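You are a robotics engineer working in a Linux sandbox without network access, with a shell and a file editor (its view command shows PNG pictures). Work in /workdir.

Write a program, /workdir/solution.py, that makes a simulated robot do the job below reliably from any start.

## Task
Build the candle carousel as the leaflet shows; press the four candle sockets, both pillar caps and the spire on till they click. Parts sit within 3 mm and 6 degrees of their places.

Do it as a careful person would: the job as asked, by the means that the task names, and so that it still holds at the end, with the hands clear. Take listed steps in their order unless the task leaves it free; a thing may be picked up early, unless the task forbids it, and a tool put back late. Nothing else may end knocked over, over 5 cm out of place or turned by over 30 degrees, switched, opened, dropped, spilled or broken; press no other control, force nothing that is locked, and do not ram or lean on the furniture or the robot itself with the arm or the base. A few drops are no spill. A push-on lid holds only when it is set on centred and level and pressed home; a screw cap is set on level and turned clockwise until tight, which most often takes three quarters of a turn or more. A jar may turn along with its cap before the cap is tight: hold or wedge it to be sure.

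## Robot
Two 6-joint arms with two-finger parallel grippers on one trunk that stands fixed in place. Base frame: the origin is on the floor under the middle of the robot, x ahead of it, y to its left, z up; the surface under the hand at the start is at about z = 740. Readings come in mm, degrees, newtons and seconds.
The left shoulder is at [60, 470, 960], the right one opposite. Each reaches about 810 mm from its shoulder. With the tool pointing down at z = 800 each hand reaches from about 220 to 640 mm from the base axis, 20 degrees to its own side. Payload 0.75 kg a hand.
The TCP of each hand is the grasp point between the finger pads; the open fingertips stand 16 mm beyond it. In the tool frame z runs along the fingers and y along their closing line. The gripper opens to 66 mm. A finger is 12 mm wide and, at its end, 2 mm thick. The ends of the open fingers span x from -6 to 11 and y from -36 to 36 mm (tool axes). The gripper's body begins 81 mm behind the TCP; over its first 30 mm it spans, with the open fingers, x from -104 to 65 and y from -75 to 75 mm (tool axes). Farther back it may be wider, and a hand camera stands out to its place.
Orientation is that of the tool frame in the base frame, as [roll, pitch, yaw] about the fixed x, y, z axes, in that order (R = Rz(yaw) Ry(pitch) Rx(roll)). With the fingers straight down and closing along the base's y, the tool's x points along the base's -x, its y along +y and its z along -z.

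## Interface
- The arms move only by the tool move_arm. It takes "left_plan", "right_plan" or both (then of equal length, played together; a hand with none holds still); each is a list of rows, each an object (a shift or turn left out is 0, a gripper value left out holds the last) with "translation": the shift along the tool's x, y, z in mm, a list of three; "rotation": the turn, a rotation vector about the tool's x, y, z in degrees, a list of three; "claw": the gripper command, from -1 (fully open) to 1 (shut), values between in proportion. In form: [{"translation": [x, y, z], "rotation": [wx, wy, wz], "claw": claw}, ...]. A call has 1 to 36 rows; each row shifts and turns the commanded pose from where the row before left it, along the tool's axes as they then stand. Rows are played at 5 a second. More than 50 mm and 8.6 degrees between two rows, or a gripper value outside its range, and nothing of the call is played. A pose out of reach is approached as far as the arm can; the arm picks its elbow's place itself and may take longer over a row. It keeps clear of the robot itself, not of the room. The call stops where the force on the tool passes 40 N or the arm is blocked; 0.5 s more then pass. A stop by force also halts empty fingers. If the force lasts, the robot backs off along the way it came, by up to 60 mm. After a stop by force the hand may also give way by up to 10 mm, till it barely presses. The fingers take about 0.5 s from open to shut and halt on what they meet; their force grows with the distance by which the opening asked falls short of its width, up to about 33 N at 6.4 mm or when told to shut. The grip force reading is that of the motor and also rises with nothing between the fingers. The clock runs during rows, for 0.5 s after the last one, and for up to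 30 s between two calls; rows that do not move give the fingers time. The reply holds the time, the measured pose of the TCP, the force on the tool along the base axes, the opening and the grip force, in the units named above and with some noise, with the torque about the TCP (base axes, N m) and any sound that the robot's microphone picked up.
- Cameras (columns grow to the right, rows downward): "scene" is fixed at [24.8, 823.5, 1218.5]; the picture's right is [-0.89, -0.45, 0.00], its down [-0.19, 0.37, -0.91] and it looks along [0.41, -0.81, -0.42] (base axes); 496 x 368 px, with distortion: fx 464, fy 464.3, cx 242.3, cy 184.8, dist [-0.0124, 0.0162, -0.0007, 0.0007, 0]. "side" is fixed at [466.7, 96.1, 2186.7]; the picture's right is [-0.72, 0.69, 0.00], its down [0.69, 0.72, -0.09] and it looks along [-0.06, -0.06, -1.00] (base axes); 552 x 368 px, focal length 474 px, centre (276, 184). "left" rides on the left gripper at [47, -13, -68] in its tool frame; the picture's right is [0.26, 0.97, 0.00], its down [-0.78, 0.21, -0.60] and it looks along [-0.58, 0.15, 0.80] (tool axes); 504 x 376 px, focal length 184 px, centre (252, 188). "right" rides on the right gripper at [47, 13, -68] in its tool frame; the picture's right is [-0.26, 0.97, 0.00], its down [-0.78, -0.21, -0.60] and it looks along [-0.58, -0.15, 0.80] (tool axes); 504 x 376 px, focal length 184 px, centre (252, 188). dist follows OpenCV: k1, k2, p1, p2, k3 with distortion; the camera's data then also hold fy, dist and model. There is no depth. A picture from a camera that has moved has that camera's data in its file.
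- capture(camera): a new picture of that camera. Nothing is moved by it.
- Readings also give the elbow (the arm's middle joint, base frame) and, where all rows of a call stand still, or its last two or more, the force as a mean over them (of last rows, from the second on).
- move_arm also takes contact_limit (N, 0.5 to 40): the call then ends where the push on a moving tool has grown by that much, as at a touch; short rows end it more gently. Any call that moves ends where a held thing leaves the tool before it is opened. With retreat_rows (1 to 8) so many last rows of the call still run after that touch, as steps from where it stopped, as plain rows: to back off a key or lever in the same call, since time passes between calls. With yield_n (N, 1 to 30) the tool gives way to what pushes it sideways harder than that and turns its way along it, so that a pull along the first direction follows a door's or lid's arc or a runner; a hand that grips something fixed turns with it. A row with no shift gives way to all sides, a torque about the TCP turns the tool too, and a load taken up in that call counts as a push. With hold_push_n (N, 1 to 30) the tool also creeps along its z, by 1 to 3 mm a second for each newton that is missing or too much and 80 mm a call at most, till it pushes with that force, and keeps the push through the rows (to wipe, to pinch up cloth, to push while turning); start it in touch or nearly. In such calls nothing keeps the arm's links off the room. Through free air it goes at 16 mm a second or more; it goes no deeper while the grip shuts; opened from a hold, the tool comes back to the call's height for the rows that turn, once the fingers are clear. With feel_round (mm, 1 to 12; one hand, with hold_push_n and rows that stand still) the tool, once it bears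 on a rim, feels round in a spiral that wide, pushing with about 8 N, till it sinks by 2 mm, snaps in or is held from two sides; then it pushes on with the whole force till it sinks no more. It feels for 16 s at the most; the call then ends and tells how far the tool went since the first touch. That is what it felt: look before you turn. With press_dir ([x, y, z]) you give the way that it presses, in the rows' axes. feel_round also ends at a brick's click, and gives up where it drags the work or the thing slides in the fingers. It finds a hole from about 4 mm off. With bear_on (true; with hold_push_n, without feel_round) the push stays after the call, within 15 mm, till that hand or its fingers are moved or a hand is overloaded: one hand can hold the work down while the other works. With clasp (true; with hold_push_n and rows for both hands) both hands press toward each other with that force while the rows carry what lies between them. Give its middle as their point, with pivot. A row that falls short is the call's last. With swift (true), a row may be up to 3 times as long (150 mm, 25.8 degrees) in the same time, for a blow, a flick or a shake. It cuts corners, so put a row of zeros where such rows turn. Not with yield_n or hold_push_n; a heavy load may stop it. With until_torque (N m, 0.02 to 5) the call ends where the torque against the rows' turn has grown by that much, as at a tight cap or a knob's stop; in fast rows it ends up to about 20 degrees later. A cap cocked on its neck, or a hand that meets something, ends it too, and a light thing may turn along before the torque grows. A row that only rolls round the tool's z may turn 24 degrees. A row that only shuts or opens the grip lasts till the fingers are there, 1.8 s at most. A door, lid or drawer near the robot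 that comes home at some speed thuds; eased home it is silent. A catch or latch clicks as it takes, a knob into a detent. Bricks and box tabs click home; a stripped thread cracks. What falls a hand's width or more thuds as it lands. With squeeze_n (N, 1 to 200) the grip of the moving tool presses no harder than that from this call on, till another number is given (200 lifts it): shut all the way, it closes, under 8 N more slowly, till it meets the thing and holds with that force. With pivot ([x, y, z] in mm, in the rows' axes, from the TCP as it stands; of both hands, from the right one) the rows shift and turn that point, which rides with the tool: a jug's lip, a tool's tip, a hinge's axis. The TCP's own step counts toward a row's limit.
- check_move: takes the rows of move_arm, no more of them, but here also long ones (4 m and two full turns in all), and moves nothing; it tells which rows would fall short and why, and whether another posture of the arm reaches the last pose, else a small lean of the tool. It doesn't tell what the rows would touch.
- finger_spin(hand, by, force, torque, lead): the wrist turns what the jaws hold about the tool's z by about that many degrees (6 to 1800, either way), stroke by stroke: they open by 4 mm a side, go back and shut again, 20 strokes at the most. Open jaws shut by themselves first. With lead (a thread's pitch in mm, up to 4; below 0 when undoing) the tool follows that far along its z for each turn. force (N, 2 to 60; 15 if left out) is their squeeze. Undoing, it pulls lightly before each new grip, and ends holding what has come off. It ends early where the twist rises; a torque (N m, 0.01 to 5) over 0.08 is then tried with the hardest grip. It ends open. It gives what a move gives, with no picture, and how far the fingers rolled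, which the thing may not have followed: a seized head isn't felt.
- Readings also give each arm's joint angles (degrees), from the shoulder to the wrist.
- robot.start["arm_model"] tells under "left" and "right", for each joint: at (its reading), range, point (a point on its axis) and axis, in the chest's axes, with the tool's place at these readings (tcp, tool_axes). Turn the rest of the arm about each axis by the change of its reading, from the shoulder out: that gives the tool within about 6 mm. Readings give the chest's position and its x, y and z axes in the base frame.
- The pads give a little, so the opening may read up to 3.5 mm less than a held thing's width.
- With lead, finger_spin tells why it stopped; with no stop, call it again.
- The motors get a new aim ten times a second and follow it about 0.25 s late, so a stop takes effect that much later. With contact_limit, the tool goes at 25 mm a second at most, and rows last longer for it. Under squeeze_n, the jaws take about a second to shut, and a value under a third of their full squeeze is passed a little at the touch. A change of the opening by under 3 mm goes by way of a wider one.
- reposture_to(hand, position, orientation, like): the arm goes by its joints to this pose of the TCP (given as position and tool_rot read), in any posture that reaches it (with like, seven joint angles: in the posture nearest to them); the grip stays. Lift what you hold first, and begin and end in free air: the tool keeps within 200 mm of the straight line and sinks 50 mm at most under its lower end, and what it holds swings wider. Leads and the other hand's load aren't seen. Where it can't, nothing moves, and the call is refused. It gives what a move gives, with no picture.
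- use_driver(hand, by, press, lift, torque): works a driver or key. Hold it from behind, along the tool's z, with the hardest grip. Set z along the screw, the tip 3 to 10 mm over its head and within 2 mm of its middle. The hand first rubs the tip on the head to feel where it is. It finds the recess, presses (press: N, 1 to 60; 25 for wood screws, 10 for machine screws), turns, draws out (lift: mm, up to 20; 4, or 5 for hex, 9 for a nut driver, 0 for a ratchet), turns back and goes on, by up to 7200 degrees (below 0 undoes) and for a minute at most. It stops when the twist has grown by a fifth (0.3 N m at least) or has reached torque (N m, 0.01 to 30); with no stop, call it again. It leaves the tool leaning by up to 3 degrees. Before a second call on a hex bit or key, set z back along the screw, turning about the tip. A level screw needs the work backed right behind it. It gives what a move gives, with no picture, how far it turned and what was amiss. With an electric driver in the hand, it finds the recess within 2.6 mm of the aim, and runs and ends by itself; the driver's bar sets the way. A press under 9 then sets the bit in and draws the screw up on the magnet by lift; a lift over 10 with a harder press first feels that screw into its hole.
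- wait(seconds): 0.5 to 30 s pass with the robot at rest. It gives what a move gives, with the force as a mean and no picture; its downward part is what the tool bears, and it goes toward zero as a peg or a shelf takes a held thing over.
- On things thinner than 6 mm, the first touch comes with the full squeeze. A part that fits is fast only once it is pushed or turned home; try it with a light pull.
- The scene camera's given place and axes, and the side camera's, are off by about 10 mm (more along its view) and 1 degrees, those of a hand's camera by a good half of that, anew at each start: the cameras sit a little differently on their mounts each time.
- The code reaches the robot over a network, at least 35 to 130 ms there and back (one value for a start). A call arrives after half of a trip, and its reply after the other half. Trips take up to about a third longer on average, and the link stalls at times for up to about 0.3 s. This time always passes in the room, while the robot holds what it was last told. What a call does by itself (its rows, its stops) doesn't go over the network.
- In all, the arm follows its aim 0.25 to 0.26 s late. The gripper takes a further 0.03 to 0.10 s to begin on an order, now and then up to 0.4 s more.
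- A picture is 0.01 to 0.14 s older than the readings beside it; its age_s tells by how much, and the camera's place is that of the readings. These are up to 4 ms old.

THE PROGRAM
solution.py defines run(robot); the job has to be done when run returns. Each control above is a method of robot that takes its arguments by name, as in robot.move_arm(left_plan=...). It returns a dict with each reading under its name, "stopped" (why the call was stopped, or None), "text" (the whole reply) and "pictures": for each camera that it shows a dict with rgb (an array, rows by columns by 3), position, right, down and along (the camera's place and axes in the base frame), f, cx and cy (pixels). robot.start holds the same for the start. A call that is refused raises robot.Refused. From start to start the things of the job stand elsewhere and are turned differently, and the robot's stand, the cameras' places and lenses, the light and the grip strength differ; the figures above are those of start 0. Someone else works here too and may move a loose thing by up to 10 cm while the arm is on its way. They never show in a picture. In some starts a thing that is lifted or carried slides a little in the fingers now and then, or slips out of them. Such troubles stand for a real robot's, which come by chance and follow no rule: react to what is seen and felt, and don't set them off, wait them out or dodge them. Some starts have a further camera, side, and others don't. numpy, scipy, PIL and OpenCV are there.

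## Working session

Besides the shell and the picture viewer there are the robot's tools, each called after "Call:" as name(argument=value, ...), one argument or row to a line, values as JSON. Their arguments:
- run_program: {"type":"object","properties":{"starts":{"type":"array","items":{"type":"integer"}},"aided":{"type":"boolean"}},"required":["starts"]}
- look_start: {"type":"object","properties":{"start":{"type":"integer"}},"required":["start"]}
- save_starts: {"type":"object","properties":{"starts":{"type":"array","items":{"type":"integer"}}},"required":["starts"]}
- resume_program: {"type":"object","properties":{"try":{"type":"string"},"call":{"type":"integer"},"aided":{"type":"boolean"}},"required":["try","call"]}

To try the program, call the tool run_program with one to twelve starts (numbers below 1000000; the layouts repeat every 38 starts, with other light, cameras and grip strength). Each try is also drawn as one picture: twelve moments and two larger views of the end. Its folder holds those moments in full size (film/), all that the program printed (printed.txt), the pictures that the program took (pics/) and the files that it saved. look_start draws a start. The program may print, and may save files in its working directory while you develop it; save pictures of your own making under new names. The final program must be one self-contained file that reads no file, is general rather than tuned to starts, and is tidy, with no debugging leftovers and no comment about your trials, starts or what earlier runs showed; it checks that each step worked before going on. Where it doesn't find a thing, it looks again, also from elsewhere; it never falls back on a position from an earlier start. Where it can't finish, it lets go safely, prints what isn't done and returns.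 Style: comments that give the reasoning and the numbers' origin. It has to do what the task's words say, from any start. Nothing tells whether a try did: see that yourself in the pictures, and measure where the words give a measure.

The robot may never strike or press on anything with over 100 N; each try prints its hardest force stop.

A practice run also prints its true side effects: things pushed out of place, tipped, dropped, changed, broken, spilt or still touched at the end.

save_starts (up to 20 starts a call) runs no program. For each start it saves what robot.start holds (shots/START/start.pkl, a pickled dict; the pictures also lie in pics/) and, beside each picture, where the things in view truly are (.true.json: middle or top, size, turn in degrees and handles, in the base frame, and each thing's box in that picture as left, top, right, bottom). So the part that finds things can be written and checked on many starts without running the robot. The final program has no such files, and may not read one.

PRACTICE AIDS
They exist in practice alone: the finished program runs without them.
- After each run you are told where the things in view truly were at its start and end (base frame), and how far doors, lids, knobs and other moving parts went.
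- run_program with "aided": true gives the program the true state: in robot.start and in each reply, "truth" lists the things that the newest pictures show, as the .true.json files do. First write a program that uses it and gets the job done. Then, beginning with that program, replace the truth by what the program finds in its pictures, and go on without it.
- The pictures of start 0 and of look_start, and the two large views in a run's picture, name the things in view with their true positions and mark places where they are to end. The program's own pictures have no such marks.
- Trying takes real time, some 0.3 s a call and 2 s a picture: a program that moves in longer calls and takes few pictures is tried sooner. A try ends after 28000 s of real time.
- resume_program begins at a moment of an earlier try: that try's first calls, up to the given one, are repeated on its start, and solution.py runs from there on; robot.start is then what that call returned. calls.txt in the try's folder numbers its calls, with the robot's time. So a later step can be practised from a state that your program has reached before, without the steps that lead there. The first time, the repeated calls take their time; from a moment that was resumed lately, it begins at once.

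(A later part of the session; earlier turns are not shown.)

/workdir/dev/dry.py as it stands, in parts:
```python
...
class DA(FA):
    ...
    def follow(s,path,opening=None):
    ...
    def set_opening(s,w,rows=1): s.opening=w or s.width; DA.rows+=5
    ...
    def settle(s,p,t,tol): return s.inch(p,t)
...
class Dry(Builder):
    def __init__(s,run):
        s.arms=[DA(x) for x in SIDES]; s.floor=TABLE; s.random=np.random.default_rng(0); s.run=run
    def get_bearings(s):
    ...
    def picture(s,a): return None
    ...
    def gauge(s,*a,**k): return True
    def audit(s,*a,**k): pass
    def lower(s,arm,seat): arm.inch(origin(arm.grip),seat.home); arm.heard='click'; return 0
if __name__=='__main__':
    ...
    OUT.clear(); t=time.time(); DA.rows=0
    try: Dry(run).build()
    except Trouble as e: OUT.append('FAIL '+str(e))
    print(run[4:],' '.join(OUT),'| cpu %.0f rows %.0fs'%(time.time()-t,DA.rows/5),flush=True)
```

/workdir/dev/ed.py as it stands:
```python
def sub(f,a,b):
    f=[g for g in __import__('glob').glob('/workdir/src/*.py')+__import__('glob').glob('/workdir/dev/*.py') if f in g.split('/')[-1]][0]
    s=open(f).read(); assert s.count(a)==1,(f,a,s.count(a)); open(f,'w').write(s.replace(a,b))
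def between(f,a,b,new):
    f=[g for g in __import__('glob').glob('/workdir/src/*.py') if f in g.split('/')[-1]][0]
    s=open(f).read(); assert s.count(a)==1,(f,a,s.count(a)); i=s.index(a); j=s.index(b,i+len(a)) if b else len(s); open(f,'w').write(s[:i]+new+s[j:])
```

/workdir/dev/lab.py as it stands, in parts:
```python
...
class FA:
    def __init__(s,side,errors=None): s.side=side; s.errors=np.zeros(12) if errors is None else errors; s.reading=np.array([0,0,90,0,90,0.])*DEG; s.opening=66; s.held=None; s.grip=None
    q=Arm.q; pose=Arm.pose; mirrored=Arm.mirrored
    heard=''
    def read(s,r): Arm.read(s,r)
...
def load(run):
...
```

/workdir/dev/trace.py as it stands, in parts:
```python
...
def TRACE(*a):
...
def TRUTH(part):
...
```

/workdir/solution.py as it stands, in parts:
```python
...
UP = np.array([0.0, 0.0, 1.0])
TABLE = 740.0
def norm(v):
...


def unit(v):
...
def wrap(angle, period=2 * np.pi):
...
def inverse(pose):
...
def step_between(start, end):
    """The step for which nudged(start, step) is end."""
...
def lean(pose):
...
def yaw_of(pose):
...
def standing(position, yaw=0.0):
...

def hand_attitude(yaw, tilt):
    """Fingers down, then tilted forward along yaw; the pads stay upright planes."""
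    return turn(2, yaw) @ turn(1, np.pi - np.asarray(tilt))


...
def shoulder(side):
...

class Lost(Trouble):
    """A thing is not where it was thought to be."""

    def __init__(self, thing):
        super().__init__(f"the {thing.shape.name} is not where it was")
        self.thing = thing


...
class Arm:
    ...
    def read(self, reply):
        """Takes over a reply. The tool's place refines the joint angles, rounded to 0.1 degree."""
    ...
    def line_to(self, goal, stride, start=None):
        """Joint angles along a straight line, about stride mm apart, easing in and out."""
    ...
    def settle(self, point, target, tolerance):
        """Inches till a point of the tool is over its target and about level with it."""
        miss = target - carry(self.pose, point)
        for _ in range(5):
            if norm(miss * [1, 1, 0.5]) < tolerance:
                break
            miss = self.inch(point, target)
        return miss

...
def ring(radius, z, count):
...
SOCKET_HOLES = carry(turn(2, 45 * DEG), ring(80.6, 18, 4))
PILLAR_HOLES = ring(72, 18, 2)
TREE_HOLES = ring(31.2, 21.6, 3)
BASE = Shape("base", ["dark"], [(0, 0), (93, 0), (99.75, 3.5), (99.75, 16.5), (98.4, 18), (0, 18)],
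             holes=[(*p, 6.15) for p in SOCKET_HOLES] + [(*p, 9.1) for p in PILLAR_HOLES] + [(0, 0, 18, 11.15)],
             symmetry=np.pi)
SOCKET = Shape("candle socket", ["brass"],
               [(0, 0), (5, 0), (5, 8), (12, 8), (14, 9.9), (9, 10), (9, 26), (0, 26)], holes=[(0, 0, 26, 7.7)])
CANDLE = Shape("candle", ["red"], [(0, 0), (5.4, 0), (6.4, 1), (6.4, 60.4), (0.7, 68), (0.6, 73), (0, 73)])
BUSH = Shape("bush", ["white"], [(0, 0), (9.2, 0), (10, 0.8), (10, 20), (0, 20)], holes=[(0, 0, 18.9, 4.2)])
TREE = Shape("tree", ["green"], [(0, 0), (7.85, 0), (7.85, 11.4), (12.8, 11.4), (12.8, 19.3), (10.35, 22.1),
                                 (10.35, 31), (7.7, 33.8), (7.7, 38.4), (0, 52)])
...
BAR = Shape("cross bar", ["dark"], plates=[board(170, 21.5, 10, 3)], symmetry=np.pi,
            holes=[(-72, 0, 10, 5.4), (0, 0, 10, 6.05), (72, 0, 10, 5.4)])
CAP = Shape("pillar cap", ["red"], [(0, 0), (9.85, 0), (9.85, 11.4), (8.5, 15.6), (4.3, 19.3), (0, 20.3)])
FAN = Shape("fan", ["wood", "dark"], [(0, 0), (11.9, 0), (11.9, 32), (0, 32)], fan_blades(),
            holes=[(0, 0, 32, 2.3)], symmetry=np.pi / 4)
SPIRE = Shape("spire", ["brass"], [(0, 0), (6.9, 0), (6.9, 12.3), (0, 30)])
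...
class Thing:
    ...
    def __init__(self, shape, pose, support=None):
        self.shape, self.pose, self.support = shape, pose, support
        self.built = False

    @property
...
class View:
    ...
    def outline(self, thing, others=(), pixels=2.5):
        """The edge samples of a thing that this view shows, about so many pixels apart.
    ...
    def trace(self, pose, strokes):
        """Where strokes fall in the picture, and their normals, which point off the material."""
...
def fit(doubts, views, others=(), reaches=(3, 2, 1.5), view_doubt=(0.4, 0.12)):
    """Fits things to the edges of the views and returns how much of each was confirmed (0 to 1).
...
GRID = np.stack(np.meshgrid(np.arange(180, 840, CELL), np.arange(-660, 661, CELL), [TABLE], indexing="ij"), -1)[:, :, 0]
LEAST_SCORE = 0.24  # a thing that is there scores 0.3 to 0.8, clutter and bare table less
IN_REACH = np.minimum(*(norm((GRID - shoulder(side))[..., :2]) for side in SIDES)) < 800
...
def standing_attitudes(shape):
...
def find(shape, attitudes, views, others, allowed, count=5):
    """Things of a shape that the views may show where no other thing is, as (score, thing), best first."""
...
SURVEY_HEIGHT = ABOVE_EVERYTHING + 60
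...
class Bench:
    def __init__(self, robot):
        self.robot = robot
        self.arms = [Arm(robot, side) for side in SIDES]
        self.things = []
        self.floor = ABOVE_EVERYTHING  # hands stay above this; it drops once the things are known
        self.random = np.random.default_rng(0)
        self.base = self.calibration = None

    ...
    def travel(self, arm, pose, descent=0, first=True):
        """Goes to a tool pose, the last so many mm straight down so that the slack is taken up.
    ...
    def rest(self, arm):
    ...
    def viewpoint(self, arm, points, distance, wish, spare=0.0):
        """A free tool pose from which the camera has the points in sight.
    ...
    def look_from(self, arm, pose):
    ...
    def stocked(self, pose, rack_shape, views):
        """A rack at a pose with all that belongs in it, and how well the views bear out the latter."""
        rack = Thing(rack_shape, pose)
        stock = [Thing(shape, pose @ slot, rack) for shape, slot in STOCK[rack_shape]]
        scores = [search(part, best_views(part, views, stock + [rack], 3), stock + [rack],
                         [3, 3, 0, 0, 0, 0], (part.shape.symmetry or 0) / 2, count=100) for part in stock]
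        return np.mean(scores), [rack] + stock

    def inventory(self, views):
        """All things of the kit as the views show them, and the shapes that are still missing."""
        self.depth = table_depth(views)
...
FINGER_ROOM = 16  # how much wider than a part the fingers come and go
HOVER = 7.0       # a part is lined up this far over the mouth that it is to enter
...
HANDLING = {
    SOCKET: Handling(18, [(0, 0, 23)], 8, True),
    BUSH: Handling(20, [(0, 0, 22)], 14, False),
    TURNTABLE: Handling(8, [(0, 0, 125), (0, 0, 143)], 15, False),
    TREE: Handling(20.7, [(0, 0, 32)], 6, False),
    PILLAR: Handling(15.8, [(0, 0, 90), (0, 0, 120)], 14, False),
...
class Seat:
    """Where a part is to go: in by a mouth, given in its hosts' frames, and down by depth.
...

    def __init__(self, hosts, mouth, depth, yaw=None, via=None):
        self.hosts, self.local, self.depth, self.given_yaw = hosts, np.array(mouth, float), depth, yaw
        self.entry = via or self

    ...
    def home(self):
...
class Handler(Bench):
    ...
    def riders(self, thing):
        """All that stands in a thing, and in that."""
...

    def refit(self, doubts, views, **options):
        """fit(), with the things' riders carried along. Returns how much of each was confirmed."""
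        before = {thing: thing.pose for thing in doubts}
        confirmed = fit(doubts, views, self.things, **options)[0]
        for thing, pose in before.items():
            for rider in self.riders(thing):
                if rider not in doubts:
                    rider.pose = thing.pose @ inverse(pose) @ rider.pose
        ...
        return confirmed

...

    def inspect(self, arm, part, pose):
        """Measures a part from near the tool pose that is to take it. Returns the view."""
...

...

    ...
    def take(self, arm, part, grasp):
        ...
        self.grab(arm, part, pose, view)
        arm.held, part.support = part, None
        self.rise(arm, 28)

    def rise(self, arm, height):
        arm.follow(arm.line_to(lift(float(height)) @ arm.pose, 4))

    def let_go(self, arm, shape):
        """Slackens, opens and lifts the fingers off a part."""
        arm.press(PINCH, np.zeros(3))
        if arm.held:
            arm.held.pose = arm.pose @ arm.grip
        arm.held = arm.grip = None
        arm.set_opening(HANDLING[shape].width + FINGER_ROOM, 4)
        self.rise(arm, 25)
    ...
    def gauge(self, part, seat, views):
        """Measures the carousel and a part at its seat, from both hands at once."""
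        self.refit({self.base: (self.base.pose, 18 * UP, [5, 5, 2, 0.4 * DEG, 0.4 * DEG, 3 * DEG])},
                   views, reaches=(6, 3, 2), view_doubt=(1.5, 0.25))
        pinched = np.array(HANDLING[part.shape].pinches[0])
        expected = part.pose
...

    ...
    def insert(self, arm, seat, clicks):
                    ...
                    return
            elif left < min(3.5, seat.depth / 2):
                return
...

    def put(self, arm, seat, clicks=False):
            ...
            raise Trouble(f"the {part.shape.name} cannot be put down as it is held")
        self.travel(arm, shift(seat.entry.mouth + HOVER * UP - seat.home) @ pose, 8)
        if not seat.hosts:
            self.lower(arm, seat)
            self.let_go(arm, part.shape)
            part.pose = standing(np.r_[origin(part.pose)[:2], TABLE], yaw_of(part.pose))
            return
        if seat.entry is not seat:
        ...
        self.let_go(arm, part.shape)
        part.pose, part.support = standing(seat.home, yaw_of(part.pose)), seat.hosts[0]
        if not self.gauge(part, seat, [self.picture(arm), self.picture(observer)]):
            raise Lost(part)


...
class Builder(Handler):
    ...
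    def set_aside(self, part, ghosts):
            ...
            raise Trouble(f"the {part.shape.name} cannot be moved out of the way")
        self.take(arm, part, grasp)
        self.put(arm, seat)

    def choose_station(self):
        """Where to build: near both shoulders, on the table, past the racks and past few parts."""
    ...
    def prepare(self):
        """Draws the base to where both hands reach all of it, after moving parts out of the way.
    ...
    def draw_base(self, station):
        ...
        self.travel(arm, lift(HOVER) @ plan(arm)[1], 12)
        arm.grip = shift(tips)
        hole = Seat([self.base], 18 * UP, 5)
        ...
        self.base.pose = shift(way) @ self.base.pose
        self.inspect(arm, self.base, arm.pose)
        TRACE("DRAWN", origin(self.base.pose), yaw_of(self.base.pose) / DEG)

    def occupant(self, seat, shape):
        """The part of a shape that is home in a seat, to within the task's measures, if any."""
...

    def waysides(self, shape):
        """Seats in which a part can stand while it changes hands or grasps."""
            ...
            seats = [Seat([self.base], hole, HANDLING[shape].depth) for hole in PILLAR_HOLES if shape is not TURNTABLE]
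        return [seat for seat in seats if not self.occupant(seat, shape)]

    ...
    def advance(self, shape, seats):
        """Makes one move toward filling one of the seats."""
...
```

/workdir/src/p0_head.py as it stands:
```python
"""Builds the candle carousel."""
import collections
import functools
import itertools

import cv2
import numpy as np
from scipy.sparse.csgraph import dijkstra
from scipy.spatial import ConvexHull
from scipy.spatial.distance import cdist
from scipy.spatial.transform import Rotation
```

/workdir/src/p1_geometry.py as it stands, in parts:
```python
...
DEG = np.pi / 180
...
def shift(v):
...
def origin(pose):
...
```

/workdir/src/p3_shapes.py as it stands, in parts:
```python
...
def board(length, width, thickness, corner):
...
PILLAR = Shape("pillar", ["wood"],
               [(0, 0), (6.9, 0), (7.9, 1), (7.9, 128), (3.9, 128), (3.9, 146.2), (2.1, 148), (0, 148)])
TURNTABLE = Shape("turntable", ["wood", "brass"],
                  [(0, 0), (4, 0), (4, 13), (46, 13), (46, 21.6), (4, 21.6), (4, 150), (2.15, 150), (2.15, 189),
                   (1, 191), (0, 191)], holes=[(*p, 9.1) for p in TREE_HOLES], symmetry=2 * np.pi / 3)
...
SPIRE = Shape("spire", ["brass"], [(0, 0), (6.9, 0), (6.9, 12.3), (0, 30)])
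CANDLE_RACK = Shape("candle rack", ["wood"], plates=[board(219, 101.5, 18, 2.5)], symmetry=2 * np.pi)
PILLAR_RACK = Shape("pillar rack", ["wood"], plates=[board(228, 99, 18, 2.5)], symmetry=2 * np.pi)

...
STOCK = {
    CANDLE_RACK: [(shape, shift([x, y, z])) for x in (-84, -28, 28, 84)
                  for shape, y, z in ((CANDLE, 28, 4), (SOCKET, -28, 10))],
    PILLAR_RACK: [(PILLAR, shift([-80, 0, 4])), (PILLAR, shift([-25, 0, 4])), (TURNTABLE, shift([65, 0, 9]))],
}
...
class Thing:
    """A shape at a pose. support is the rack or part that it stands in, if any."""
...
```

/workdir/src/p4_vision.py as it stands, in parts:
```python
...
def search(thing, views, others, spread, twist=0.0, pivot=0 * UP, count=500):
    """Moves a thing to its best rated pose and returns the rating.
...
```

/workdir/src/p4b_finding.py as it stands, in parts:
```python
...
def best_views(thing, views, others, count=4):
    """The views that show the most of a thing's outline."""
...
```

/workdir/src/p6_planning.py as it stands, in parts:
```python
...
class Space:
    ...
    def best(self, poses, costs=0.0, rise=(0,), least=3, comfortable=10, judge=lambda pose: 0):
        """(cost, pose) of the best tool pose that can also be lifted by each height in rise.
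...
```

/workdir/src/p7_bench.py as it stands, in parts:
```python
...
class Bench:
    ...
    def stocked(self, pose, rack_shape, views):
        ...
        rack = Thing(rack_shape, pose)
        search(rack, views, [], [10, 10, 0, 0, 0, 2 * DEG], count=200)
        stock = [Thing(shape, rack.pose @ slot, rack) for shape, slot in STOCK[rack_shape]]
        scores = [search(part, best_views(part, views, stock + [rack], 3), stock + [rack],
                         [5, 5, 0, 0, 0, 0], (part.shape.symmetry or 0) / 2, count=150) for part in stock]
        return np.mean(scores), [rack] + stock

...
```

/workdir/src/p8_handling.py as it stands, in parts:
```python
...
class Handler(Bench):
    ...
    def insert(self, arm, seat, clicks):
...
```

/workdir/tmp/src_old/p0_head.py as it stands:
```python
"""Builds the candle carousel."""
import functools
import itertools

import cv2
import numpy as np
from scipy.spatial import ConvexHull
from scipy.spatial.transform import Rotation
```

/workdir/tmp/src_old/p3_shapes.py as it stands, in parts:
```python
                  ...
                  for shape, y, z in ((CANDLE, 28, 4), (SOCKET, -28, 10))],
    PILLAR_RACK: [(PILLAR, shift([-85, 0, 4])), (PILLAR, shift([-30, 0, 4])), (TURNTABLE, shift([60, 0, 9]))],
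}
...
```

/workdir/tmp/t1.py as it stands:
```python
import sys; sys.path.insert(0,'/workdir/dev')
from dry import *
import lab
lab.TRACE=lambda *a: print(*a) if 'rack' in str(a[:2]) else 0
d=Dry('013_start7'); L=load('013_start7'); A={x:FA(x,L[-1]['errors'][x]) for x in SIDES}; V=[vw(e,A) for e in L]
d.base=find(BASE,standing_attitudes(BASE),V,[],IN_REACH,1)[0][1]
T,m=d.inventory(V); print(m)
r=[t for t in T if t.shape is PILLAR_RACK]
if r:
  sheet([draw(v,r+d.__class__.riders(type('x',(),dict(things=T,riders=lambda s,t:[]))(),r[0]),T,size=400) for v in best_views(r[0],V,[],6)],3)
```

```bash
cd /workdir && cat > /tmp/e.py <<'EOF'
import sys; sys.path.insert(0,'/workdir/dev')
from ed import *
sub('p3','board(228, 99, 18, 2.5)','board(230, 99, 18, 2.5)')
sub('p3','board(219, 101.5, 18, 2.5)','board(219, 100, 18, 2.5)')
sub('p3','[(PILLAR, shift([-80, 0, 4])), (PILLAR, shift([-25, 0, 4])), (TURNTABLE, shift([65, 0, 9]))]','[(PILLAR, shift([-85, 0, 4])), (PILLAR, shift([-30, 0, 4])), (TURNTABLE, shift([60, 0, 9]))]')
sub('p7','''        search(rack, views, [], [10, 10, 0, 0, 0, 2 * DEG], count=200)
        stock = [Thing(shape, rack.pose @ slot, rack) for shape, slot in STOCK[rack_shape]]
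        scores = [search(part, best_views(part, views, stock + [rack], 3), stock + [rack],
                         [5, 5, 0, 0, 0, 0], (part.shape.symmetry or 0) / 2, count=150) for part in stock]
''','''        stock = [Thing(shape, pose @ slot, rack) for shape, slot in STOCK[rack_shape]]
        expected = np.array([origin(part.pose) for part in stock])
        scores = [search(part, best_views(part, views, stock + [rack], 3), stock + [rack],
                         [10, 10, 0, 0, 0, 0], (part.shape.symmetry or 0) / 2, count=300) for part in stock]
        # A board's upper and lower edges are easily confused, so the stock tells its place best.
        rack.pose = shift(np.median([origin(part.pose) for part in stock] - expected, axis=0)) @ pose
''')
EOF
python /tmp/e.py; python tmp/t1.py; rm tmp/inv_*
```

```text
    candidate candle rack [443.38 382.29 738.55] 0.68529826 0.5802743467841806 4
    candidate candle rack [ 601.5  -185.17  740.1 ] 0.67688054 0.4145402598985678 4
    candidate candle rack [ 603.34 -118.86  739.84] 0.39111206 0.2697134550819171 4
    candidate candle rack [ 599.94 -237.74  739.92] 0.38335767 0.23260280823710597 4
  rack candle rack 0.42965560110695045
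  rack pillar rack 0.47612369315727837
[]
```

View /workdir/tmp/a.png

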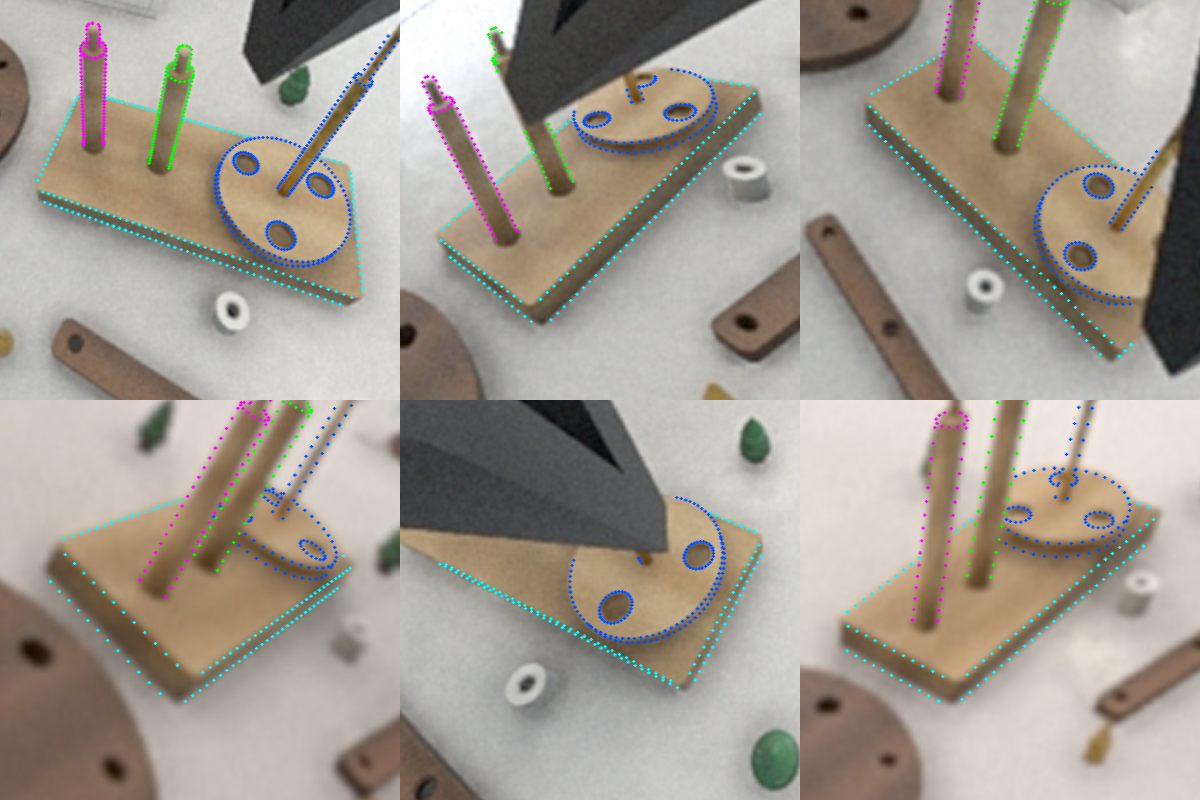

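```bash
cd /workdir && cat > /tmp/e.py <<'EOF'
import sys; sys.path.insert(0,'/workdir/dev')
from ed import *
sub('p1','''def hand_attitude(''','''def on_table(pose):
    return standing([*origin(pose)[:2], TABLE], yaw_of(pose))


def hand_attitude(''')
between('p8','    def refit(self','    def inspect(self','''    def relocate(self, thing, pose, but=()):
        """Notes a thing's new pose; its riders go along."""
        change = pose @ inverse(thing.pose)
        for moved in [thing] + self.riders(thing):
            if moved not in but:
                moved.pose = change @ moved.pose

    def refit(self, doubts, views, **options):
        """fit(), with the things' riders carried along. Returns how much of each was confirmed."""
        before = {thing: thing.pose for thing in doubts}
        confirmed = fit(doubts, views, self.things, **options)[0]
        TRACE("   fit", *[x for t, p in before.items() for x in (t.shape.name, step_between(p, t.pose) * [1, 1, 1, 57, 57, 57])], confirmed * 100)
        for thing in doubts:
            after, thing.pose = thing.pose, before[thing]
            self.relocate(thing, after, set(doubts) - {thing})
        return confirmed

    def measure(self, part, views, spread):
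        """Looks for a part within spread mm of where it was and fits it; false if it is not there."""
        twist = (part.shape.symmetry or 0) / 2
        probe = Thing(part.shape, part.pose)
        others = [thing for thing in self.things if thing is not part]
        score = search(probe, views, others, [spread, spread, 1, 0, 0, 0], min(twist, spread * DEG), count=300)
        TRACE("   measure", part.shape.name, score, origin(probe.pose - part.pose))
        if score < 0.8 * LEAST_SCORE:
            return False
        self.relocate(part, probe.pose)
        leaning = 2 * DEG if part.support else 0.3 * DEG
        return self.refit({part: (part.pose, 0 * UP, [3, 3, 1.5, leaning, leaning, 0.1 * twist])}, views)[0] > 0.35

''')
sub('p8','''        self.refit({self.base: (self.base.pose, 18 * UP, [5, 5, 2, 0.4 * DEG, 0.4 * DEG, 3 * DEG])},
                   views, reaches=(6, 3, 2), view_doubt=(1.5, 0.25))
''','''        doubts = {self.base: (on_table(self.base.pose), 18 * UP, [5, 5, 2, 0.4 * DEG, 0.4 * DEG, 3 * DEG])}
        if self.refit(doubts, views, reaches=(8, 5, 3, 2), view_doubt=(1.5, 0.25))[0] < 0.6:
            raise Lost(self.base)
''')
sub('p8','''            elif left < min(3.5, seat.depth / 2):''','''            elif left < seat.depth / 2:''')
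sub('p8','''            part.pose = standing(np.r_[origin(part.pose)[:2], TABLE], yaw_of(part.pose))
''','''            part.pose = on_table(part.pose)
''')
sub('p8','''        part.pose, part.support = standing(seat.home, yaw_of(part.pose)), seat.hosts[0]
''','''        part.pose, part.support = standing([*seat.home[:2], origin(part.pose)[2]], yaw_of(part.pose)), seat.hosts[0]
''')
sub('p8','''        self.rise(arm, 28)

''','''        self.rise(arm, 28)
        self.check_grip(arm)

    def check_grip(self, arm):
        """Fingers that have shut further than the part is wide have lost it."""
        part = arm.held
        if arm.opening < 3:
            part.pose = arm.pose @ arm.grip
            arm.held = arm.grip = None
            raise Lost(part)

''')
sub('p8','''        self.travel(arm, shift(seat.entry.mouth + HOVER * UP - seat.home) @ pose, 8)
''','''        self.travel(arm, shift(seat.entry.mouth + HOVER * UP - seat.home) @ pose, 8)
        self.check_grip(arm)
''')
sub('p8','''        for _ in range(5):
            part.pose = arm.pose @ arm.grip
''','''        for _ in range(5):
            self.check_grip(arm)
            part.pose = arm.pose @ arm.grip
''')
between('p9','        arm.grip = shift(tips)','        self.inspect(arm, self.base, arm.pose)','''        if not self.measure(self.base, [self.picture(arm)], 3):
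            raise Lost(self.base)
        arm.grip = shift(tips)
        hole = Seat([self.base], 18 * UP, 5)
        arm.settle(tips, hole.mouth + 5 * UP, 2)
        if self.lower(arm, hole) > 2:
            raise Lost(self.base)
        way = (station - origin(self.base.pose)) * [1, 1, 0]
        goal = shift(way + 5 * unit(way) + UP) @ arm.pose  # the fingers have 5 mm of play in the hole
        arm.follow(arm.line_to(goal, 4))
        arm.follow(arm.line_to(shift(origin(goal - arm.pose) * [1, 1, 0]) @ goal, 3, goal))
        self.relocate(self.base, shift((way - origin(goal - arm.pose)) * [1, 1, 0]) @ self.base.pose)
        TRACE("  dragged", origin(goal - arm.pose))
        self.rise(arm, 30)
''')
between('p9','    def occupant(self','    def waysides(self','''    def occupant(self, seat):
        """The part that stands in a seat, if any."""
        for part in self.things:
            if part.seat and (part.seat.hosts, *part.seat.local) == (seat.hosts, *seat.local) and part.seat.depth == seat.depth:
                return part

''')
sub('p9','if not self.occupant(seat, shape)]','if not self.occupant(seat)]')
sub('p8','''yaw_of(part.pose)), seat.hosts[0]
''','''yaw_of(part.pose)), seat.hosts[0]
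        part.seat = seat
''')
sub('p8','arm.held, part.support = part, None','arm.held, part.support, part.seat = part, None, None')
sub('p3','        self.built = False\n','        self.seat, self.built = None, False\n')
between('p9','        self.take(arm, part, grasp)\n        if seat in seats:',None,'''        self.move(arm, part, grasp, seat, HANDLING[shape].clicks and seat in seats)
        part.built = seat in seats
        TRACE("PLACED", shape.name, origin(part.pose) - seat.home, lean(part.pose) / DEG, "t", arm.reply["clock"], TRUTH(part))

    def move(self, arm, part, grasp, seat, clicks=False):
        self.take(arm, part, grasp)
        while arm.held:
            try:
                self.put(arm, seat, clicks)
            except Trouble as trouble:
                if not arm.held:
                    raise
                self.recover(trouble)

    def built(self, shape):
        return [thing for thing in self.things if thing.shape is shape and thing.built]

    def leaflet(self):
        """The leaflet's steps 2 to 11, as a shape and the hosts and mouths of its places."""
        base = [self.base]
        yield SOCKET, [(base, hole) for hole in SOCKET_HOLES]
        yield BUSH, [(base, BASE.height * UP)]
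        yield TURNTABLE, [(self.built(BUSH), BUSH.height * UP)]
        yield TREE, [(self.built(TURNTABLE), hole) for hole in TREE_HOLES]
        yield PILLAR, [(base, hole) for hole in PILLAR_HOLES]
        yield CANDLE, [([socket], SOCKET.height * UP) for socket in self.built(SOCKET)]
        yield BAR, [(self.built(PILLAR), PILLAR.height * UP)]
        yield CAP, [([pillar], PILLAR.height * UP) for pillar in self.built(PILLAR)]
        yield FAN, [(self.built(TURNTABLE), TURNTABLE.height * UP)]
        yield SPIRE, [(self.built(TURNTABLE), TURNTABLE.height * UP)]

    def open_step(self):
        """The shape and the empty seats of the first step that is not done, or None."""
        for shape, places in self.leaflet():
            seats = [Seat(hosts, mouth, HANDLING[shape].depth) for hosts, mouth in places]
            if shape is BAR:
                seats[0].entry = Seat(self.built(TURNTABLE), TURNTABLE.height * UP, 30, seats[0].yaw)
            seats = [seat for seat in seats if not (self.occupant(seat) and self.occupant(seat).built)]
            if seats:
                return shape, seats

    def look_around(self, place):
        """Pictures of the table around a place, from high up, by each free hand."""
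        views = []
        for arm in self.arms:
            for _ in range(0 if arm.held or norm((place - shoulder(arm.side))[:2]) > 800 else 2):
                def sameness(eyes, postures):
                    earlier = [origin(view.pose) for view in views] + [origin(arm.pose)]
                    return -cdist(eyes, earlier).min(1).clip(0, 200) / 50 - 6 * unit(eyes - place)[:, 2]

                points = [*place[:2], TABLE] + np.r_[ring(100, 15, 8), ring(35, 15, 4)]
                views.append(self.look_from(arm, self.viewpoint(arm, points, 300, sameness, 30)))
        return views

    def still_there(self, thing, views):
        """False where the views ought to show a thing, and do not."""
        near = best_views(thing, views, self.things)
        if sum(len(view.outline(thing, self.things, 3.5)[1]) for view in near) < 25:
            return True
        return self.measure(thing, near, 4)

    def reconcile(self, views):
        """Brings the places of the things in line with some new views."""
        for carrier in [thing for thing in self.things if thing.shape in (BASE, *STOCK)]:
            if not self.still_there(carrier, views):
                group = [carrier] + self.riders(carrier)
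                found = find(carrier.shape, standing_attitudes(carrier.shape), views,
                             [thing for thing in self.things if thing not in group],
                             norm(GRID - origin(carrier.pose)) < 140, 2)
                for _, seen in found[:1]:
                    yaw = yaw_of(carrier.pose) + wrap(yaw_of(seen.pose) - yaw_of(carrier.pose), np.pi)
                    self.relocate(carrier, standing(origin(seen.pose), yaw))
                    self.measure(carrier, best_views(carrier, views, self.things), 6)
        for part in list(self.things):
            loose = part.shape in HANDLING and not part.built and all(arm.held is not part for arm in self.arms)
            if loose and not self.still_there(part, views):
                self.things.remove(part)
                self.missing.append(part)
        for part in list(self.missing):
            found = find(part.shape, standing_attitudes(part.shape), views, self.things, IN_REACH & (self.depth > 0))
            if found:
                self.missing.remove(part)
                self.things.append(found[0][1])
                TRACE("FOUND", part.shape.name, origin(part.pose), origin(found[0][1].pose), found[0][0])

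    def recover(self, trouble):
        """Takes the hands back after a step went wrong, and looks for what is lost."""
        TRACE("TROUBLE", trouble, "t", max(arm.reply["clock"] for arm in self.arms))
        self.patience -= 1
        if self.patience < 0:
            raise GiveUp(str(trouble))
        for arm in self.arms:
            if not arm.held and 3 < arm.opening < 25:
                arm.set_opening(arm.opening + FINGER_ROOM, 4)
            if origin(arm.pose)[2] < SURVEY_HEIGHT - 30:
                self.rise(arm, 30)
        for arm in sorted(self.arms, key=lambda arm: bool(arm.held)):
            if not arm.held:
                self.rest(arm)
        if isinstance(trouble, Lost):
            views = []
            for _ in range(3):
                views += self.look_around((self.missing + [trouble.thing])[0].middle)
                self.reconcile(views)
                if not self.missing:
                    return
            raise GiveUp("not to be found: " + ", ".join(part.shape.name for part in self.missing))

    def build(self):
        while self.open_step():
            try:
                if not self.prepared:
                    self.prepare()
                    self.prepared = True
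                self.advance(*self.open_step())
                self.patience = 4
            except Trouble as trouble:
                self.recover(trouble)
        for arm in self.arms:
            self.rest(arm)
''')
sub('p9','''        self.take(arm, part, grasp)
        self.put(arm, seat)

    def choose''','''        self.move(arm, part, grasp, seat)

    def choose''')
sub('p7','''        self.things = []
''','''        self.things, self.missing, self.prepared, self.patience = [], [], False, 4
''')
sub('p2','''class Lost(Trouble):''','''class GiveUp(Exception):
    """The job cannot be finished."""


class Lost(Trouble):''')
sub('p8','yaw=None, via=None):','yaw=None):')
sub('p8','self.entry = via or self','self.entry = self')
sub('dry',"arm.heard='click'","arm.clicked=True")
sub('dry',"s.run=run","s.run=run; s.missing=[]; s.prepared=False; s.patience=0")
sub('dry',"try: Dry(run).build()\n    except Trouble","try: d=Dry(run); d.get_bearings(); d.build()\n    except (Trouble,GiveUp)")
sub('dry',"    def audit(s,*a,**k): pass","    def recover(s,t): raise GiveUp(str(t))")
sub('lab',"heard=''","clicked=False")
EOF
python /tmp/e.py; cat > dev/tail.py <<'EOF'

import io, base64, zlib
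_M = open("moves.pkl", "wb"); _CALLS = [0]; _B = [None]
_play = Arm.play
def _logged(self, aims, opening=None):
    import sys
    before = self.aim, self.reading, self.slack
    try: _play(self, aims, opening)
    finally:
        f = sys._getframe(1)
        pickle.dump(dict(side=self.side, by=f.f_code.co_name, by2=f.f_back.f_code.co_name, before=before, aims=np.array(aims), reading=self.reading, way=self.way,
            errors=self.errors, t=self.reply["clock"], w=self.opening, force=self.reply[self.side + "_force"], free=f.f_locals.get("free"), held=self.held and self.held.shape.name), _M); _M.flush()
Arm.play = _logged
class _Counting:
    def __init__(self, robot): self._r = robot
    def __getattr__(self, name):
        a = getattr(self._r, name)
        if name in ("move_arm", "capture", "reposture_to", "wait"):
            def call(**k):
                _CALLS[0] += 1
                return a(**k)
            return call
        return a
class _P(pickle.Pickler):
    def persistent_id(self, o):
        if isinstance(o, Shape): return [k for k, v in globals().items() if v is o][0]
        if isinstance(o, _Counting): return "_ROBOT"
        if isinstance(o, type) and o.__name__ in ("Builder", "Arm", "Thing", "Seat"): return o.__name__
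        if isinstance(o, (Calibration, View)): return "_NONE"
class _U(pickle.Unpickler):
    def persistent_load(self, k): return globals()[k]
_NONE = None
_advance = Builder.advance
def _checkpointed(self, *a):
    f = io.BytesIO(); _P(f).dump(self)
    open("state_%d.txt" % _CALLS[0], "wb").write(base64.b64encode(zlib.compress(f.getvalue())))
    TRACE("STATE", _CALLS[0], "real", time.time() - _T0, "cpu", time.process_time())
    return _advance(self, *a)
Builder.advance = _checkpointed
_T0 = time.time()
def run(robot):
    global _ROBOT
    _ROBOT = robot = _Counting(robot)
    try:
        if "_STATE" in globals():
            b = _U(io.BytesIO(zlib.decompress(base64.b64decode(_STATE)))).load(); _CALLS[0] = _AT
            for arm in b.arms: arm.read(robot.start)
        else:
            b = Builder(robot); b.get_bearings()
        b.build()
        print("done")
    except Exception:
        TRACE("".join(l for l in traceback.format_exc().splitlines(True) if not l.startswith("    ")))
        print(traceback.format_exc()[-100:])
EOF
cat > dev/mk.sh <<'EOF'
#!/bin/bash
# dev/mk.sh [RUN CALL]: dev build; with RUN CALL the checkpoint is embedded for resume_program
cd /workdir; cat src/p0_head.py dev/trace.py $(LC_ALL=C ls src/p*.py | grep -v p0_) dev/tail.py > solution.py
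if [ -n "$1" ]; then echo "_AT = $2; _STATE = '$(cat runs/$1/state_$2.txt)'" >> solution.py; fi
python -m py_compile solution.py
EOF
dev/mk.sh; python dev/dry.py 013_start7 & python dev/dry.py 013_start3; wait; head -3 runs/013_start0/calls.txt
```

```text
start3 (488,12)->(452,4) y77 socR3 socL3 socL3 socL2 busL2 turR1 treL4 treL4 turn110/-110 treR5 pilR5 pilR1 canR4 canL5 canL2 canL2 barR3 capL1 capR2 fanL2 spiR3 | cpu 24 rows 872s
start7 (602,71)->(452,36) y-88 aside:tre1 aside:spi1 aside:cap1 socL3 socL2 socL2 socL2 busR2 turR1 view206/2.7 treR4 treL4 treR5 pilR4 pilR1 canL1~ canR3 canL1 canL2 canL1 barR3 capR1 capL1 fanL1 spiR3 | cpu 26 rows 944s
1 0.8 s reposture_to
2 1.6 s reposture_to
3 7.6 s move_arm
```

Call:
run_program(
  starts=[0,12,7,3,20,5],
  aided=true,
)

```text
start 0: the program ran to its end; ended at 408 s after 180 calls; force stops 1, the hardest at 40 N; side effects: cc cup2 is still touched; picture: runs/014_start0/film.png
truly, at the start (base frame, mm): carousel base middle [442.0, 23.0, 749.0], turned 178.0 degrees; red candle middle [376.0, 363.0, 780.0], turned -100.0 degrees; red candle middle [366.0, 307.0, 780.0], turned -100.0 degrees; red candle middle [356.0, 252.0, 780.0], turned -100.0 degrees; red candle middle [345.0, 197.0, 780.0], turned -100.0 degrees; spindle bush middle [289.0, -295.0, 750.0], turned -174.0 degrees; turntable middle [548.0, -288.0, 844.0], turned -98.0 degrees; wooden tree middle [272.0, 48.0, 766.0], turned -56.0 degrees; wooden tree middle [460.0, -275.0, 766.0], turned -178.0 degrees; wooden tree middle [265.0, -202.0, 766.0], turned -96.0 degrees; pillar middle [567.0, -145.0, 818.0], turned -98.0 degrees; pillar middle [559.0, -199.0, 818.0], turned -98.0 degrees; cross bar middle [378.0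, -256.0, 745.0], turned -62.0 degrees; carousel fan middle [538.0, 360.0, 756.0], turned -136.0 degrees; candle socket middle [321.0, 373.0, 763.0], turned -100.0 degrees; candle socket middle [311.0, 318.0, 763.0], turned -100.0 degrees
truly, at the end (base frame, mm): carousel base middle [402.0, 22.0, 749.0], turned 177.0 degrees; red candle middle [376.0, 362.0, 780.0], turned -100.0 degrees; red candle middle [366.0, 307.0, 780.0], turned -100.0 degrees; red candle middle [356.0, 252.0, 780.0], turned -100.0 degrees; red candle middle [347.0, 197.0, 780.0], turned -100.0 degrees; spindle bush middle [289.0, -295.0, 750.0], turned -174.0 degrees; turntable middle [548.0, -288.0, 844.0], turned -98.0 degrees; wooden tree middle [272.0, 48.0, 766.0], turned -56.0 degrees; wooden tree middle [460.0, -275.0, 766.0], turned -178.0 degrees; wooden tree middle [265.0, -202.0, 766.0], turned -96.0 degrees; pillar middle [567.0, -145.0, 818.0], turned -98.0 degrees; pillar middle [559.0, -199.0, 818.0], turned -98.0 degrees; cross bar middle [378.0, -256.0, 745.0], turned -62.0 degrees; carousel fan middle [538.0, 360.0, 756.0], turned -136.0 degrees; candle socket middle [320.0, 372.0, 763.0], turned -100.0 degrees; candle socket middle [311.0, 316.0, 763.0], turned -100.0 degrees
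".join(part.shape.name for part in self.missing))
<run_path>.GiveUp: not to be found: candle socket

start 12: the program ran to its end; ended at 2010 s after 1212 calls; force stops 0; side effects: none; picture: runs/014_start12/film.png
truly, at the start (base frame, mm): carousel base middle [549.0, 13.0, 749.0], turned -104.0 degrees; red candle middle [388.0, 361.0, 780.0], turned -89.0 degrees; red candle middle [389.0, 305.0, 780.0], turned -89.0 degrees; red candle middle [390.0, 250.0, 780.0], turned -89.0 degrees; red candle middle [392.0, 194.0, 780.0], turned -89.0 degrees; spindle bush middle [482.0, -267.0, 750.0], turned -130.0 degrees; turntable middle [638.0, -320.0, 844.0], turned -89.0 degrees; wooden tree middle [475.0, -143.0, 766.0], turned -161.0 degrees; wooden tree middle [350.0, -153.0, 766.0], turned 38.0 degrees; wooden tree middle [419.0, -181.0, 766.0], turned 123.0 degrees; pillar middle [637.0, -175.0, 818.0], turned -89.0 degrees; pillar middle [637.0, -230.0, 818.0], turned -89.0 degrees; cross bar middle [390.0, -356.0, 745.0], turned -21.0 degrees; carousel fan middle [576.0, 370.0, 756.0], turned -15.0 degrees; candle socket middle [332.0, 360.0, 763.0], turned -89.0 degrees; candle socket middle [333.0, 304.0, 763.0], turned -89.0 degrees
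truly, at the end (base frame, mm): carousel base middle [412.0, 1.0, 749.0], turned -101.0 degrees; red candle middle [367.0, 68.0, 798.0], turned -121.0 degrees; red candle middle [345.0, -44.0, 797.0], turned -88.0 degrees; red candle middle [479.0, 46.0, 798.0], turned -66.0 degrees; red candle middle [457.0, -65.0, 798.0], turned -6.0 degrees; spindle bush middle [412.0, 1.0, 758.0], turned -130.0 degrees; turntable middle [412.0, 1.0, 852.0], turned -84.0 degrees; wooden tree middle [381.0, -2.0, 800.0], turned 108.0 degrees; wooden tree middle [424.0, 30.0, 800.0], turned 15.0 degrees; wooden tree middle [429.0, -24.0, 800.0], turned 107.0 degrees; pillar middle [426.0, 72.0, 819.0], turned -68.0 degrees; pillar middle [398.0, -69.0, 819.0], turned -56.0 degrees; cross bar middle [412.0, 1.0, 880.0], turned 79.0 degrees; carousel fan middle [411.0, 1.0, 924.0], turned -38.0 degrees; candle socket middle [367.0, 68.0, 763.0], turned -110.0 degrees; candle socket middle [345.0, -44.0, 763.0], turned -73.0 degrees
done

start 7: the program ran to its end; ended at 2012 s after 1189 calls; force stops 0; side effects: none; picture: runs/014_start7/film.png
truly, at the start (base frame, mm): carousel base middle [603.0, 75.0, 749.0], turned -88.0 degrees; red candle middle [484.0, 463.0, 780.0], turned -100.0 degrees; red candle middle [475.0, 408.0, 780.0], turned -100.0 degrees; red candle middle [465.0, 352.0, 780.0], turned -100.0 degrees; red candle middle [456.0, 297.0, 780.0], turned -100.0 degrees; spindle bush middle [521.0, -211.0, 750.0], turned 109.0 degrees; turntable middle [602.0, -237.0, 844.0], turned -91.0 degrees; wooden tree middle [541.0, -353.0, 766.0], turned 111.0 degrees; wooden tree middle [718.0, -253.0, 766.0], turned 102.0 degrees; wooden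 tree middle [457.0, 52.0, 766.0], turned 132.0 degrees; pillar middle [606.0, -92.0, 818.0], turned -91.0 degrees; pillar middle [604.0, -147.0, 818.0], turned -91.0 degrees; cross bar middle [465.0, -193.0, 745.0], turned -100.0 degrees; carousel fan middle [642.0, 340.0, 756.0], turned 11.0 degrees; candle socket middle [429.0, 472.0, 763.0], turned -100.0 degrees; candle socket middle [420.0, 417.0, 763.0], turned -100.0 degrees
truly, at the end (base frame, mm): carousel base middle [461.0, 30.0, 749.0], turned -83.0 degrees; red candle middle [412.0, -34.0, 797.0], turned -167.0 degrees; red candle middle [399.0, 79.0, 798.0], turned -91.0 degrees; red candle middle [511.0, 93.0, 798.0], turned 117.0 degrees; red candle middle [523.0, -19.0, 798.0], turned -10.0 degrees; spindle bush middle [462.0, 30.0, 758.0], turned 145.0 degrees; turntable middle [462.0, 30.0, 852.0], turned -69.0 degrees; wooden tree middle [486.0, 10.0, 800.0], turned -101.0 degrees; wooden tree middle [433.0, 19.0, 800.0], turned 104.0 degrees; wooden tree middle [467.0, 60.0, 800.0], turned 156.0 degrees; pillar middle [453.0, 101.0, 819.0], turned -79.0 degrees; pillar middle [470.0, -42.0, 819.0], turned -72.0 degrees; cross bar middle [461.0, 30.0, 880.0], turned -83.0 degrees; carousel fan middle [462.0, 30.0, 924.0], turned -32.0 degrees; candle socket middle [412.0, -34.0, 763.0], turned 168.0 degrees; candle socket middle [398.0, 80.0, 763.0], turned 177.0 degrees
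done

start 3: the program ran to its end; ended at 2048 s after 1202 calls; force stops 3, the hardest at 44 N; side effects: cc spire is still touched; picture: runs/014_start3/film.png
truly, at the start (base frame, mm): carousel base middle [493.0, 9.0, 749.0], turned -104.0 degrees; red candle middle [349.0, 354.0, 780.0], turned -94.0 degrees; red candle middle [346.0, 299.0, 780.0], turned -94.0 degrees; red candle middle [342.0, 243.0, 780.0], turned -94.0 degrees; red candle middle [338.0, 187.0, 780.0], turned -94.0 degrees; spindle bush middle [279.0, -163.0, 750.0], turned 119.0 degrees; turntable middle [592.0, -330.0, 844.0], turned -87.0 degrees; wooden tree middle [320.0, 14.0, 766.0], turned 126.0 degrees; wooden tree middle [318.0, -39.0, 766.0], turned -48.0 degrees; wooden tree middle [481.0, -405.0, 766.0], turned 170.0 degrees; pillar middle [584.0, -185.0, 818.0], turned -87.0 degrees; pillar middle [587.0, -240.0, 818.0], turned -87.0 degrees; cross bar middle [324.0, -181.0, 745.0], turned -92.0 degrees; carousel fan middle [498.0, 334.0, 756.0], turned -116.0 degrees; candle socket middle [293.0, 358.0, 763.0], turned -94.0 degrees; candle socket middle [290.0, 302.0, 763.0], turned -94.0 degrees
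truly, at the end (base frame, mm): carousel base middle [461.0, 3.0, 749.0], turned -103.0 degrees; red candle middle [418.0, 71.0, 798.0], turned -91.0 degrees; red candle middle [393.0, -40.0, 798.0], turned -130.0 degrees; red candle middle [530.0, 46.0, 798.0], turned 109.0 degrees; red candle middle [504.0, -64.0, 798.0], turned -77.0 degrees; spindle bush middle [461.0, 3.0, 758.0], turned 119.0 degrees; turntable middle [462.0, 3.0, 852.0], turned -66.0 degrees; wooden tree middle [434.0, -9.0, 800.0], turned 47.0 degrees; wooden tree middle [465.0, 34.0, 800.0], turned -110.0 degrees; wooden tree middle [487.0, -15.0, 800.0], turned -15.0 degrees; pillar middle [477.0, 74.0, 819.0], turned -47.0 degrees; pillar middle [445.0, -67.0, 819.0], turned -56.0 degrees; cross bar middle [445.0, -66.0, 880.0], turned -104.0 degrees; carousel fan middle [462.0, 3.0, 924.0], turned -104.0 degrees; candle socket middle [418.0, 72.0, 763.0], turned -126.0 degrees; candle socket middle [393.0, -40.0, 763.0], turned -48.0 degrees
ine 1911, in recover
    raise GiveUp(str(trouble))
<run_path>.GiveUp: the base is not where it was

start 20: the program ran to its end; ended at 1148 s after 469 calls; force stops 1, the hardest at 48 N; side effects: cc post rack is still touched; picture: runs/014_start20/film.png
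truly, at the start (base frame, mm): carousel base middle [434.0, 87.0, 749.0], turned -17.0 degrees; red candle middle [409.0, 473.0, 780.0], turned -88.0 degrees; red candle middle [411.0, 417.0, 780.0], turned -88.0 degrees; red candle middle [414.0, 361.0, 780.0], turned -88.0 degrees; red candle middle [416.0, 305.0, 780.0], turned -88.0 degrees; spindle bush middle [521.0, -336.0, 750.0], turned 28.0 degrees; turntable middle [608.0, -245.0, 844.0], turned -90.0 degrees; wooden tree middle [606.0, -13.0, 766.0], turned 51.0 degrees; wooden tree middle [631.0, 114.0, 766.0], turned 20.0 degrees; wooden tree middle [433.0, -278.0, 766.0], turned 104.0 degrees; pillar middle [608.0, -100.0, 818.0], turned -90.0 degrees; pillar middle [608.0, -155.0, 818.0], turned -90.0 degrees; cross bar middle [428.0, -141.0, 745.0], turned -135.0 degrees; carousel fan middle [554.0, 356.0, 756.0], turned -102.0 degrees; candle socket middle [353.0, 471.0, 763.0], turned -88.0 degrees; candle socket middle [355.0, 415.0, 763.0], turned -88.0 degrees
truly, at the end (base frame, mm): carousel base middle [417.0, 19.0, 749.0], turned -20.0 degrees; red candle middle [416.0, 472.0, 780.0], turned -89.0 degrees; red candle middle [417.0, 416.0, 780.0], turned -89.0 degrees; red candle middle [418.0, 360.0, 780.0], turned -89.0 degrees; red candle middle [419.0, 304.0, 780.0], turned -89.0 degrees; spindle bush middle [535.0, -125.0, 750.0], turned 0.0 degrees; turntable middle [639.0, -248.0, 844.0], turned -87.0 degrees; wooden tree middle [482.0, -209.0, 766.0], turned 141.0 degrees; wooden tree middle [631.0, 114.0, 766.0], turned 20.0 degrees; wooden tree middle [433.0, -278.0, 766.0], turned 104.0 degrees; pillar middle [622.0, -109.0, 818.0], turned -98.0 degrees; pillar middle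 [634.0, -159.0, 818.0], turned -85.0 degrees; cross bar middle [428.0, -141.0, 745.0], turned -135.0 degrees; carousel fan middle [554.0, 356.0, 756.0], turned -102.0 degrees; candle socket middle [383.0, 92.0, 764.0], turned -127.0 degrees; candle socket middle [344.0, -15.0, 764.0], turned 168.0 degrees
ts limit at 48 N (the readings are from after the stop); the commanded pose is now the measured one

start 5: the program ran to its end; ended at 429 s after 204 calls; force stops 1, the hardest at 40 N; side effects: cc cup2 is still touched; picture: runs/014_start5/film.png
truly, at the start (base frame, mm): carousel base middle [549.0, 61.0, 749.0], turned -85.0 degrees; red candle middle [389.0, 407.0, 780.0], turned -81.0 degrees; red candle middle [398.0, 352.0, 780.0], turned -81.0 degrees; red candle middle [406.0, 297.0, 780.0], turned -81.0 degrees; red candle middle [415.0, 241.0, 780.0], turned -81.0 degrees; spindle bush middle [459.0, -215.0, 750.0], turned 148.0 degrees; turntable middle [583.0, -276.0, 844.0], turned -93.0 degrees; wooden tree middle [568.0, -389.0, 766.0], turned 141.0 degrees; wooden tree middle [329.0, 51.0, 766.0], turned 1.0 degrees; wooden tree middle [375.0, -316.0, 766.0], turned -57.0 degrees; pillar middle [591.0, -131.0, 818.0], turned -93.0 degrees; pillar middle [588.0, -186.0, 818.0], turned -93.0 degrees; cross bar middle [393.0, -56.0, 745.0], turned 84.0 degrees; carousel fan middle [624.0, 327.0, 756.0], turned 132.0 degrees; candle socket middle [333.0, 399.0, 763.0], turned -81.0 degrees; candle socket middle [342.0, 343.0, 763.0], turned -81.0 degrees
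truly, at the end (base frame, mm): carousel base middle [459.0, -1.0, 749.0], turned -85.0 degrees; red candle middle [389.0, 407.0, 780.0], turned -81.0 degrees; red candle middle [398.0, 352.0, 780.0], turned -81.0 degrees; red candle middle [407.0, 296.0, 780.0], turned -81.0 degrees; red candle middle [416.0, 241.0, 780.0], turned -81.0 degrees; spindle bush middle [459.0, -215.0, 750.0], turned 148.0 degrees; turntable middle [583.0, -276.0, 844.0], turned -93.0 degrees; wooden tree middle [568.0, -389.0, 766.0], turned 141.0 degrees; wooden tree middle [329.0, 51.0, 766.0], turned 1.0 degrees; wooden tree middle [375.0, -316.0, 766.0], turned -57.0 degrees; pillar middle [591.0, -131.0, 818.0], turned -93.0 degrees; pillar middle [588.0, -186.0, 818.0], turned -93.0 degrees; cross bar middle [491.0, -414.0, 745.0], turned -46.0 degrees; carousel fan middle [624.0, 327.0, 756.0], turned 132.0 degrees; candle socket middle [333.0, 398.0, 763.0], turned -81.0 degrees; candle socket middle [343.0, 342.0, 763.0], turned -81.0 degrees
   raise GiveUp(str(trouble))
<run_path>.GiveUp: the candle socket cannot be put down as it is held
```

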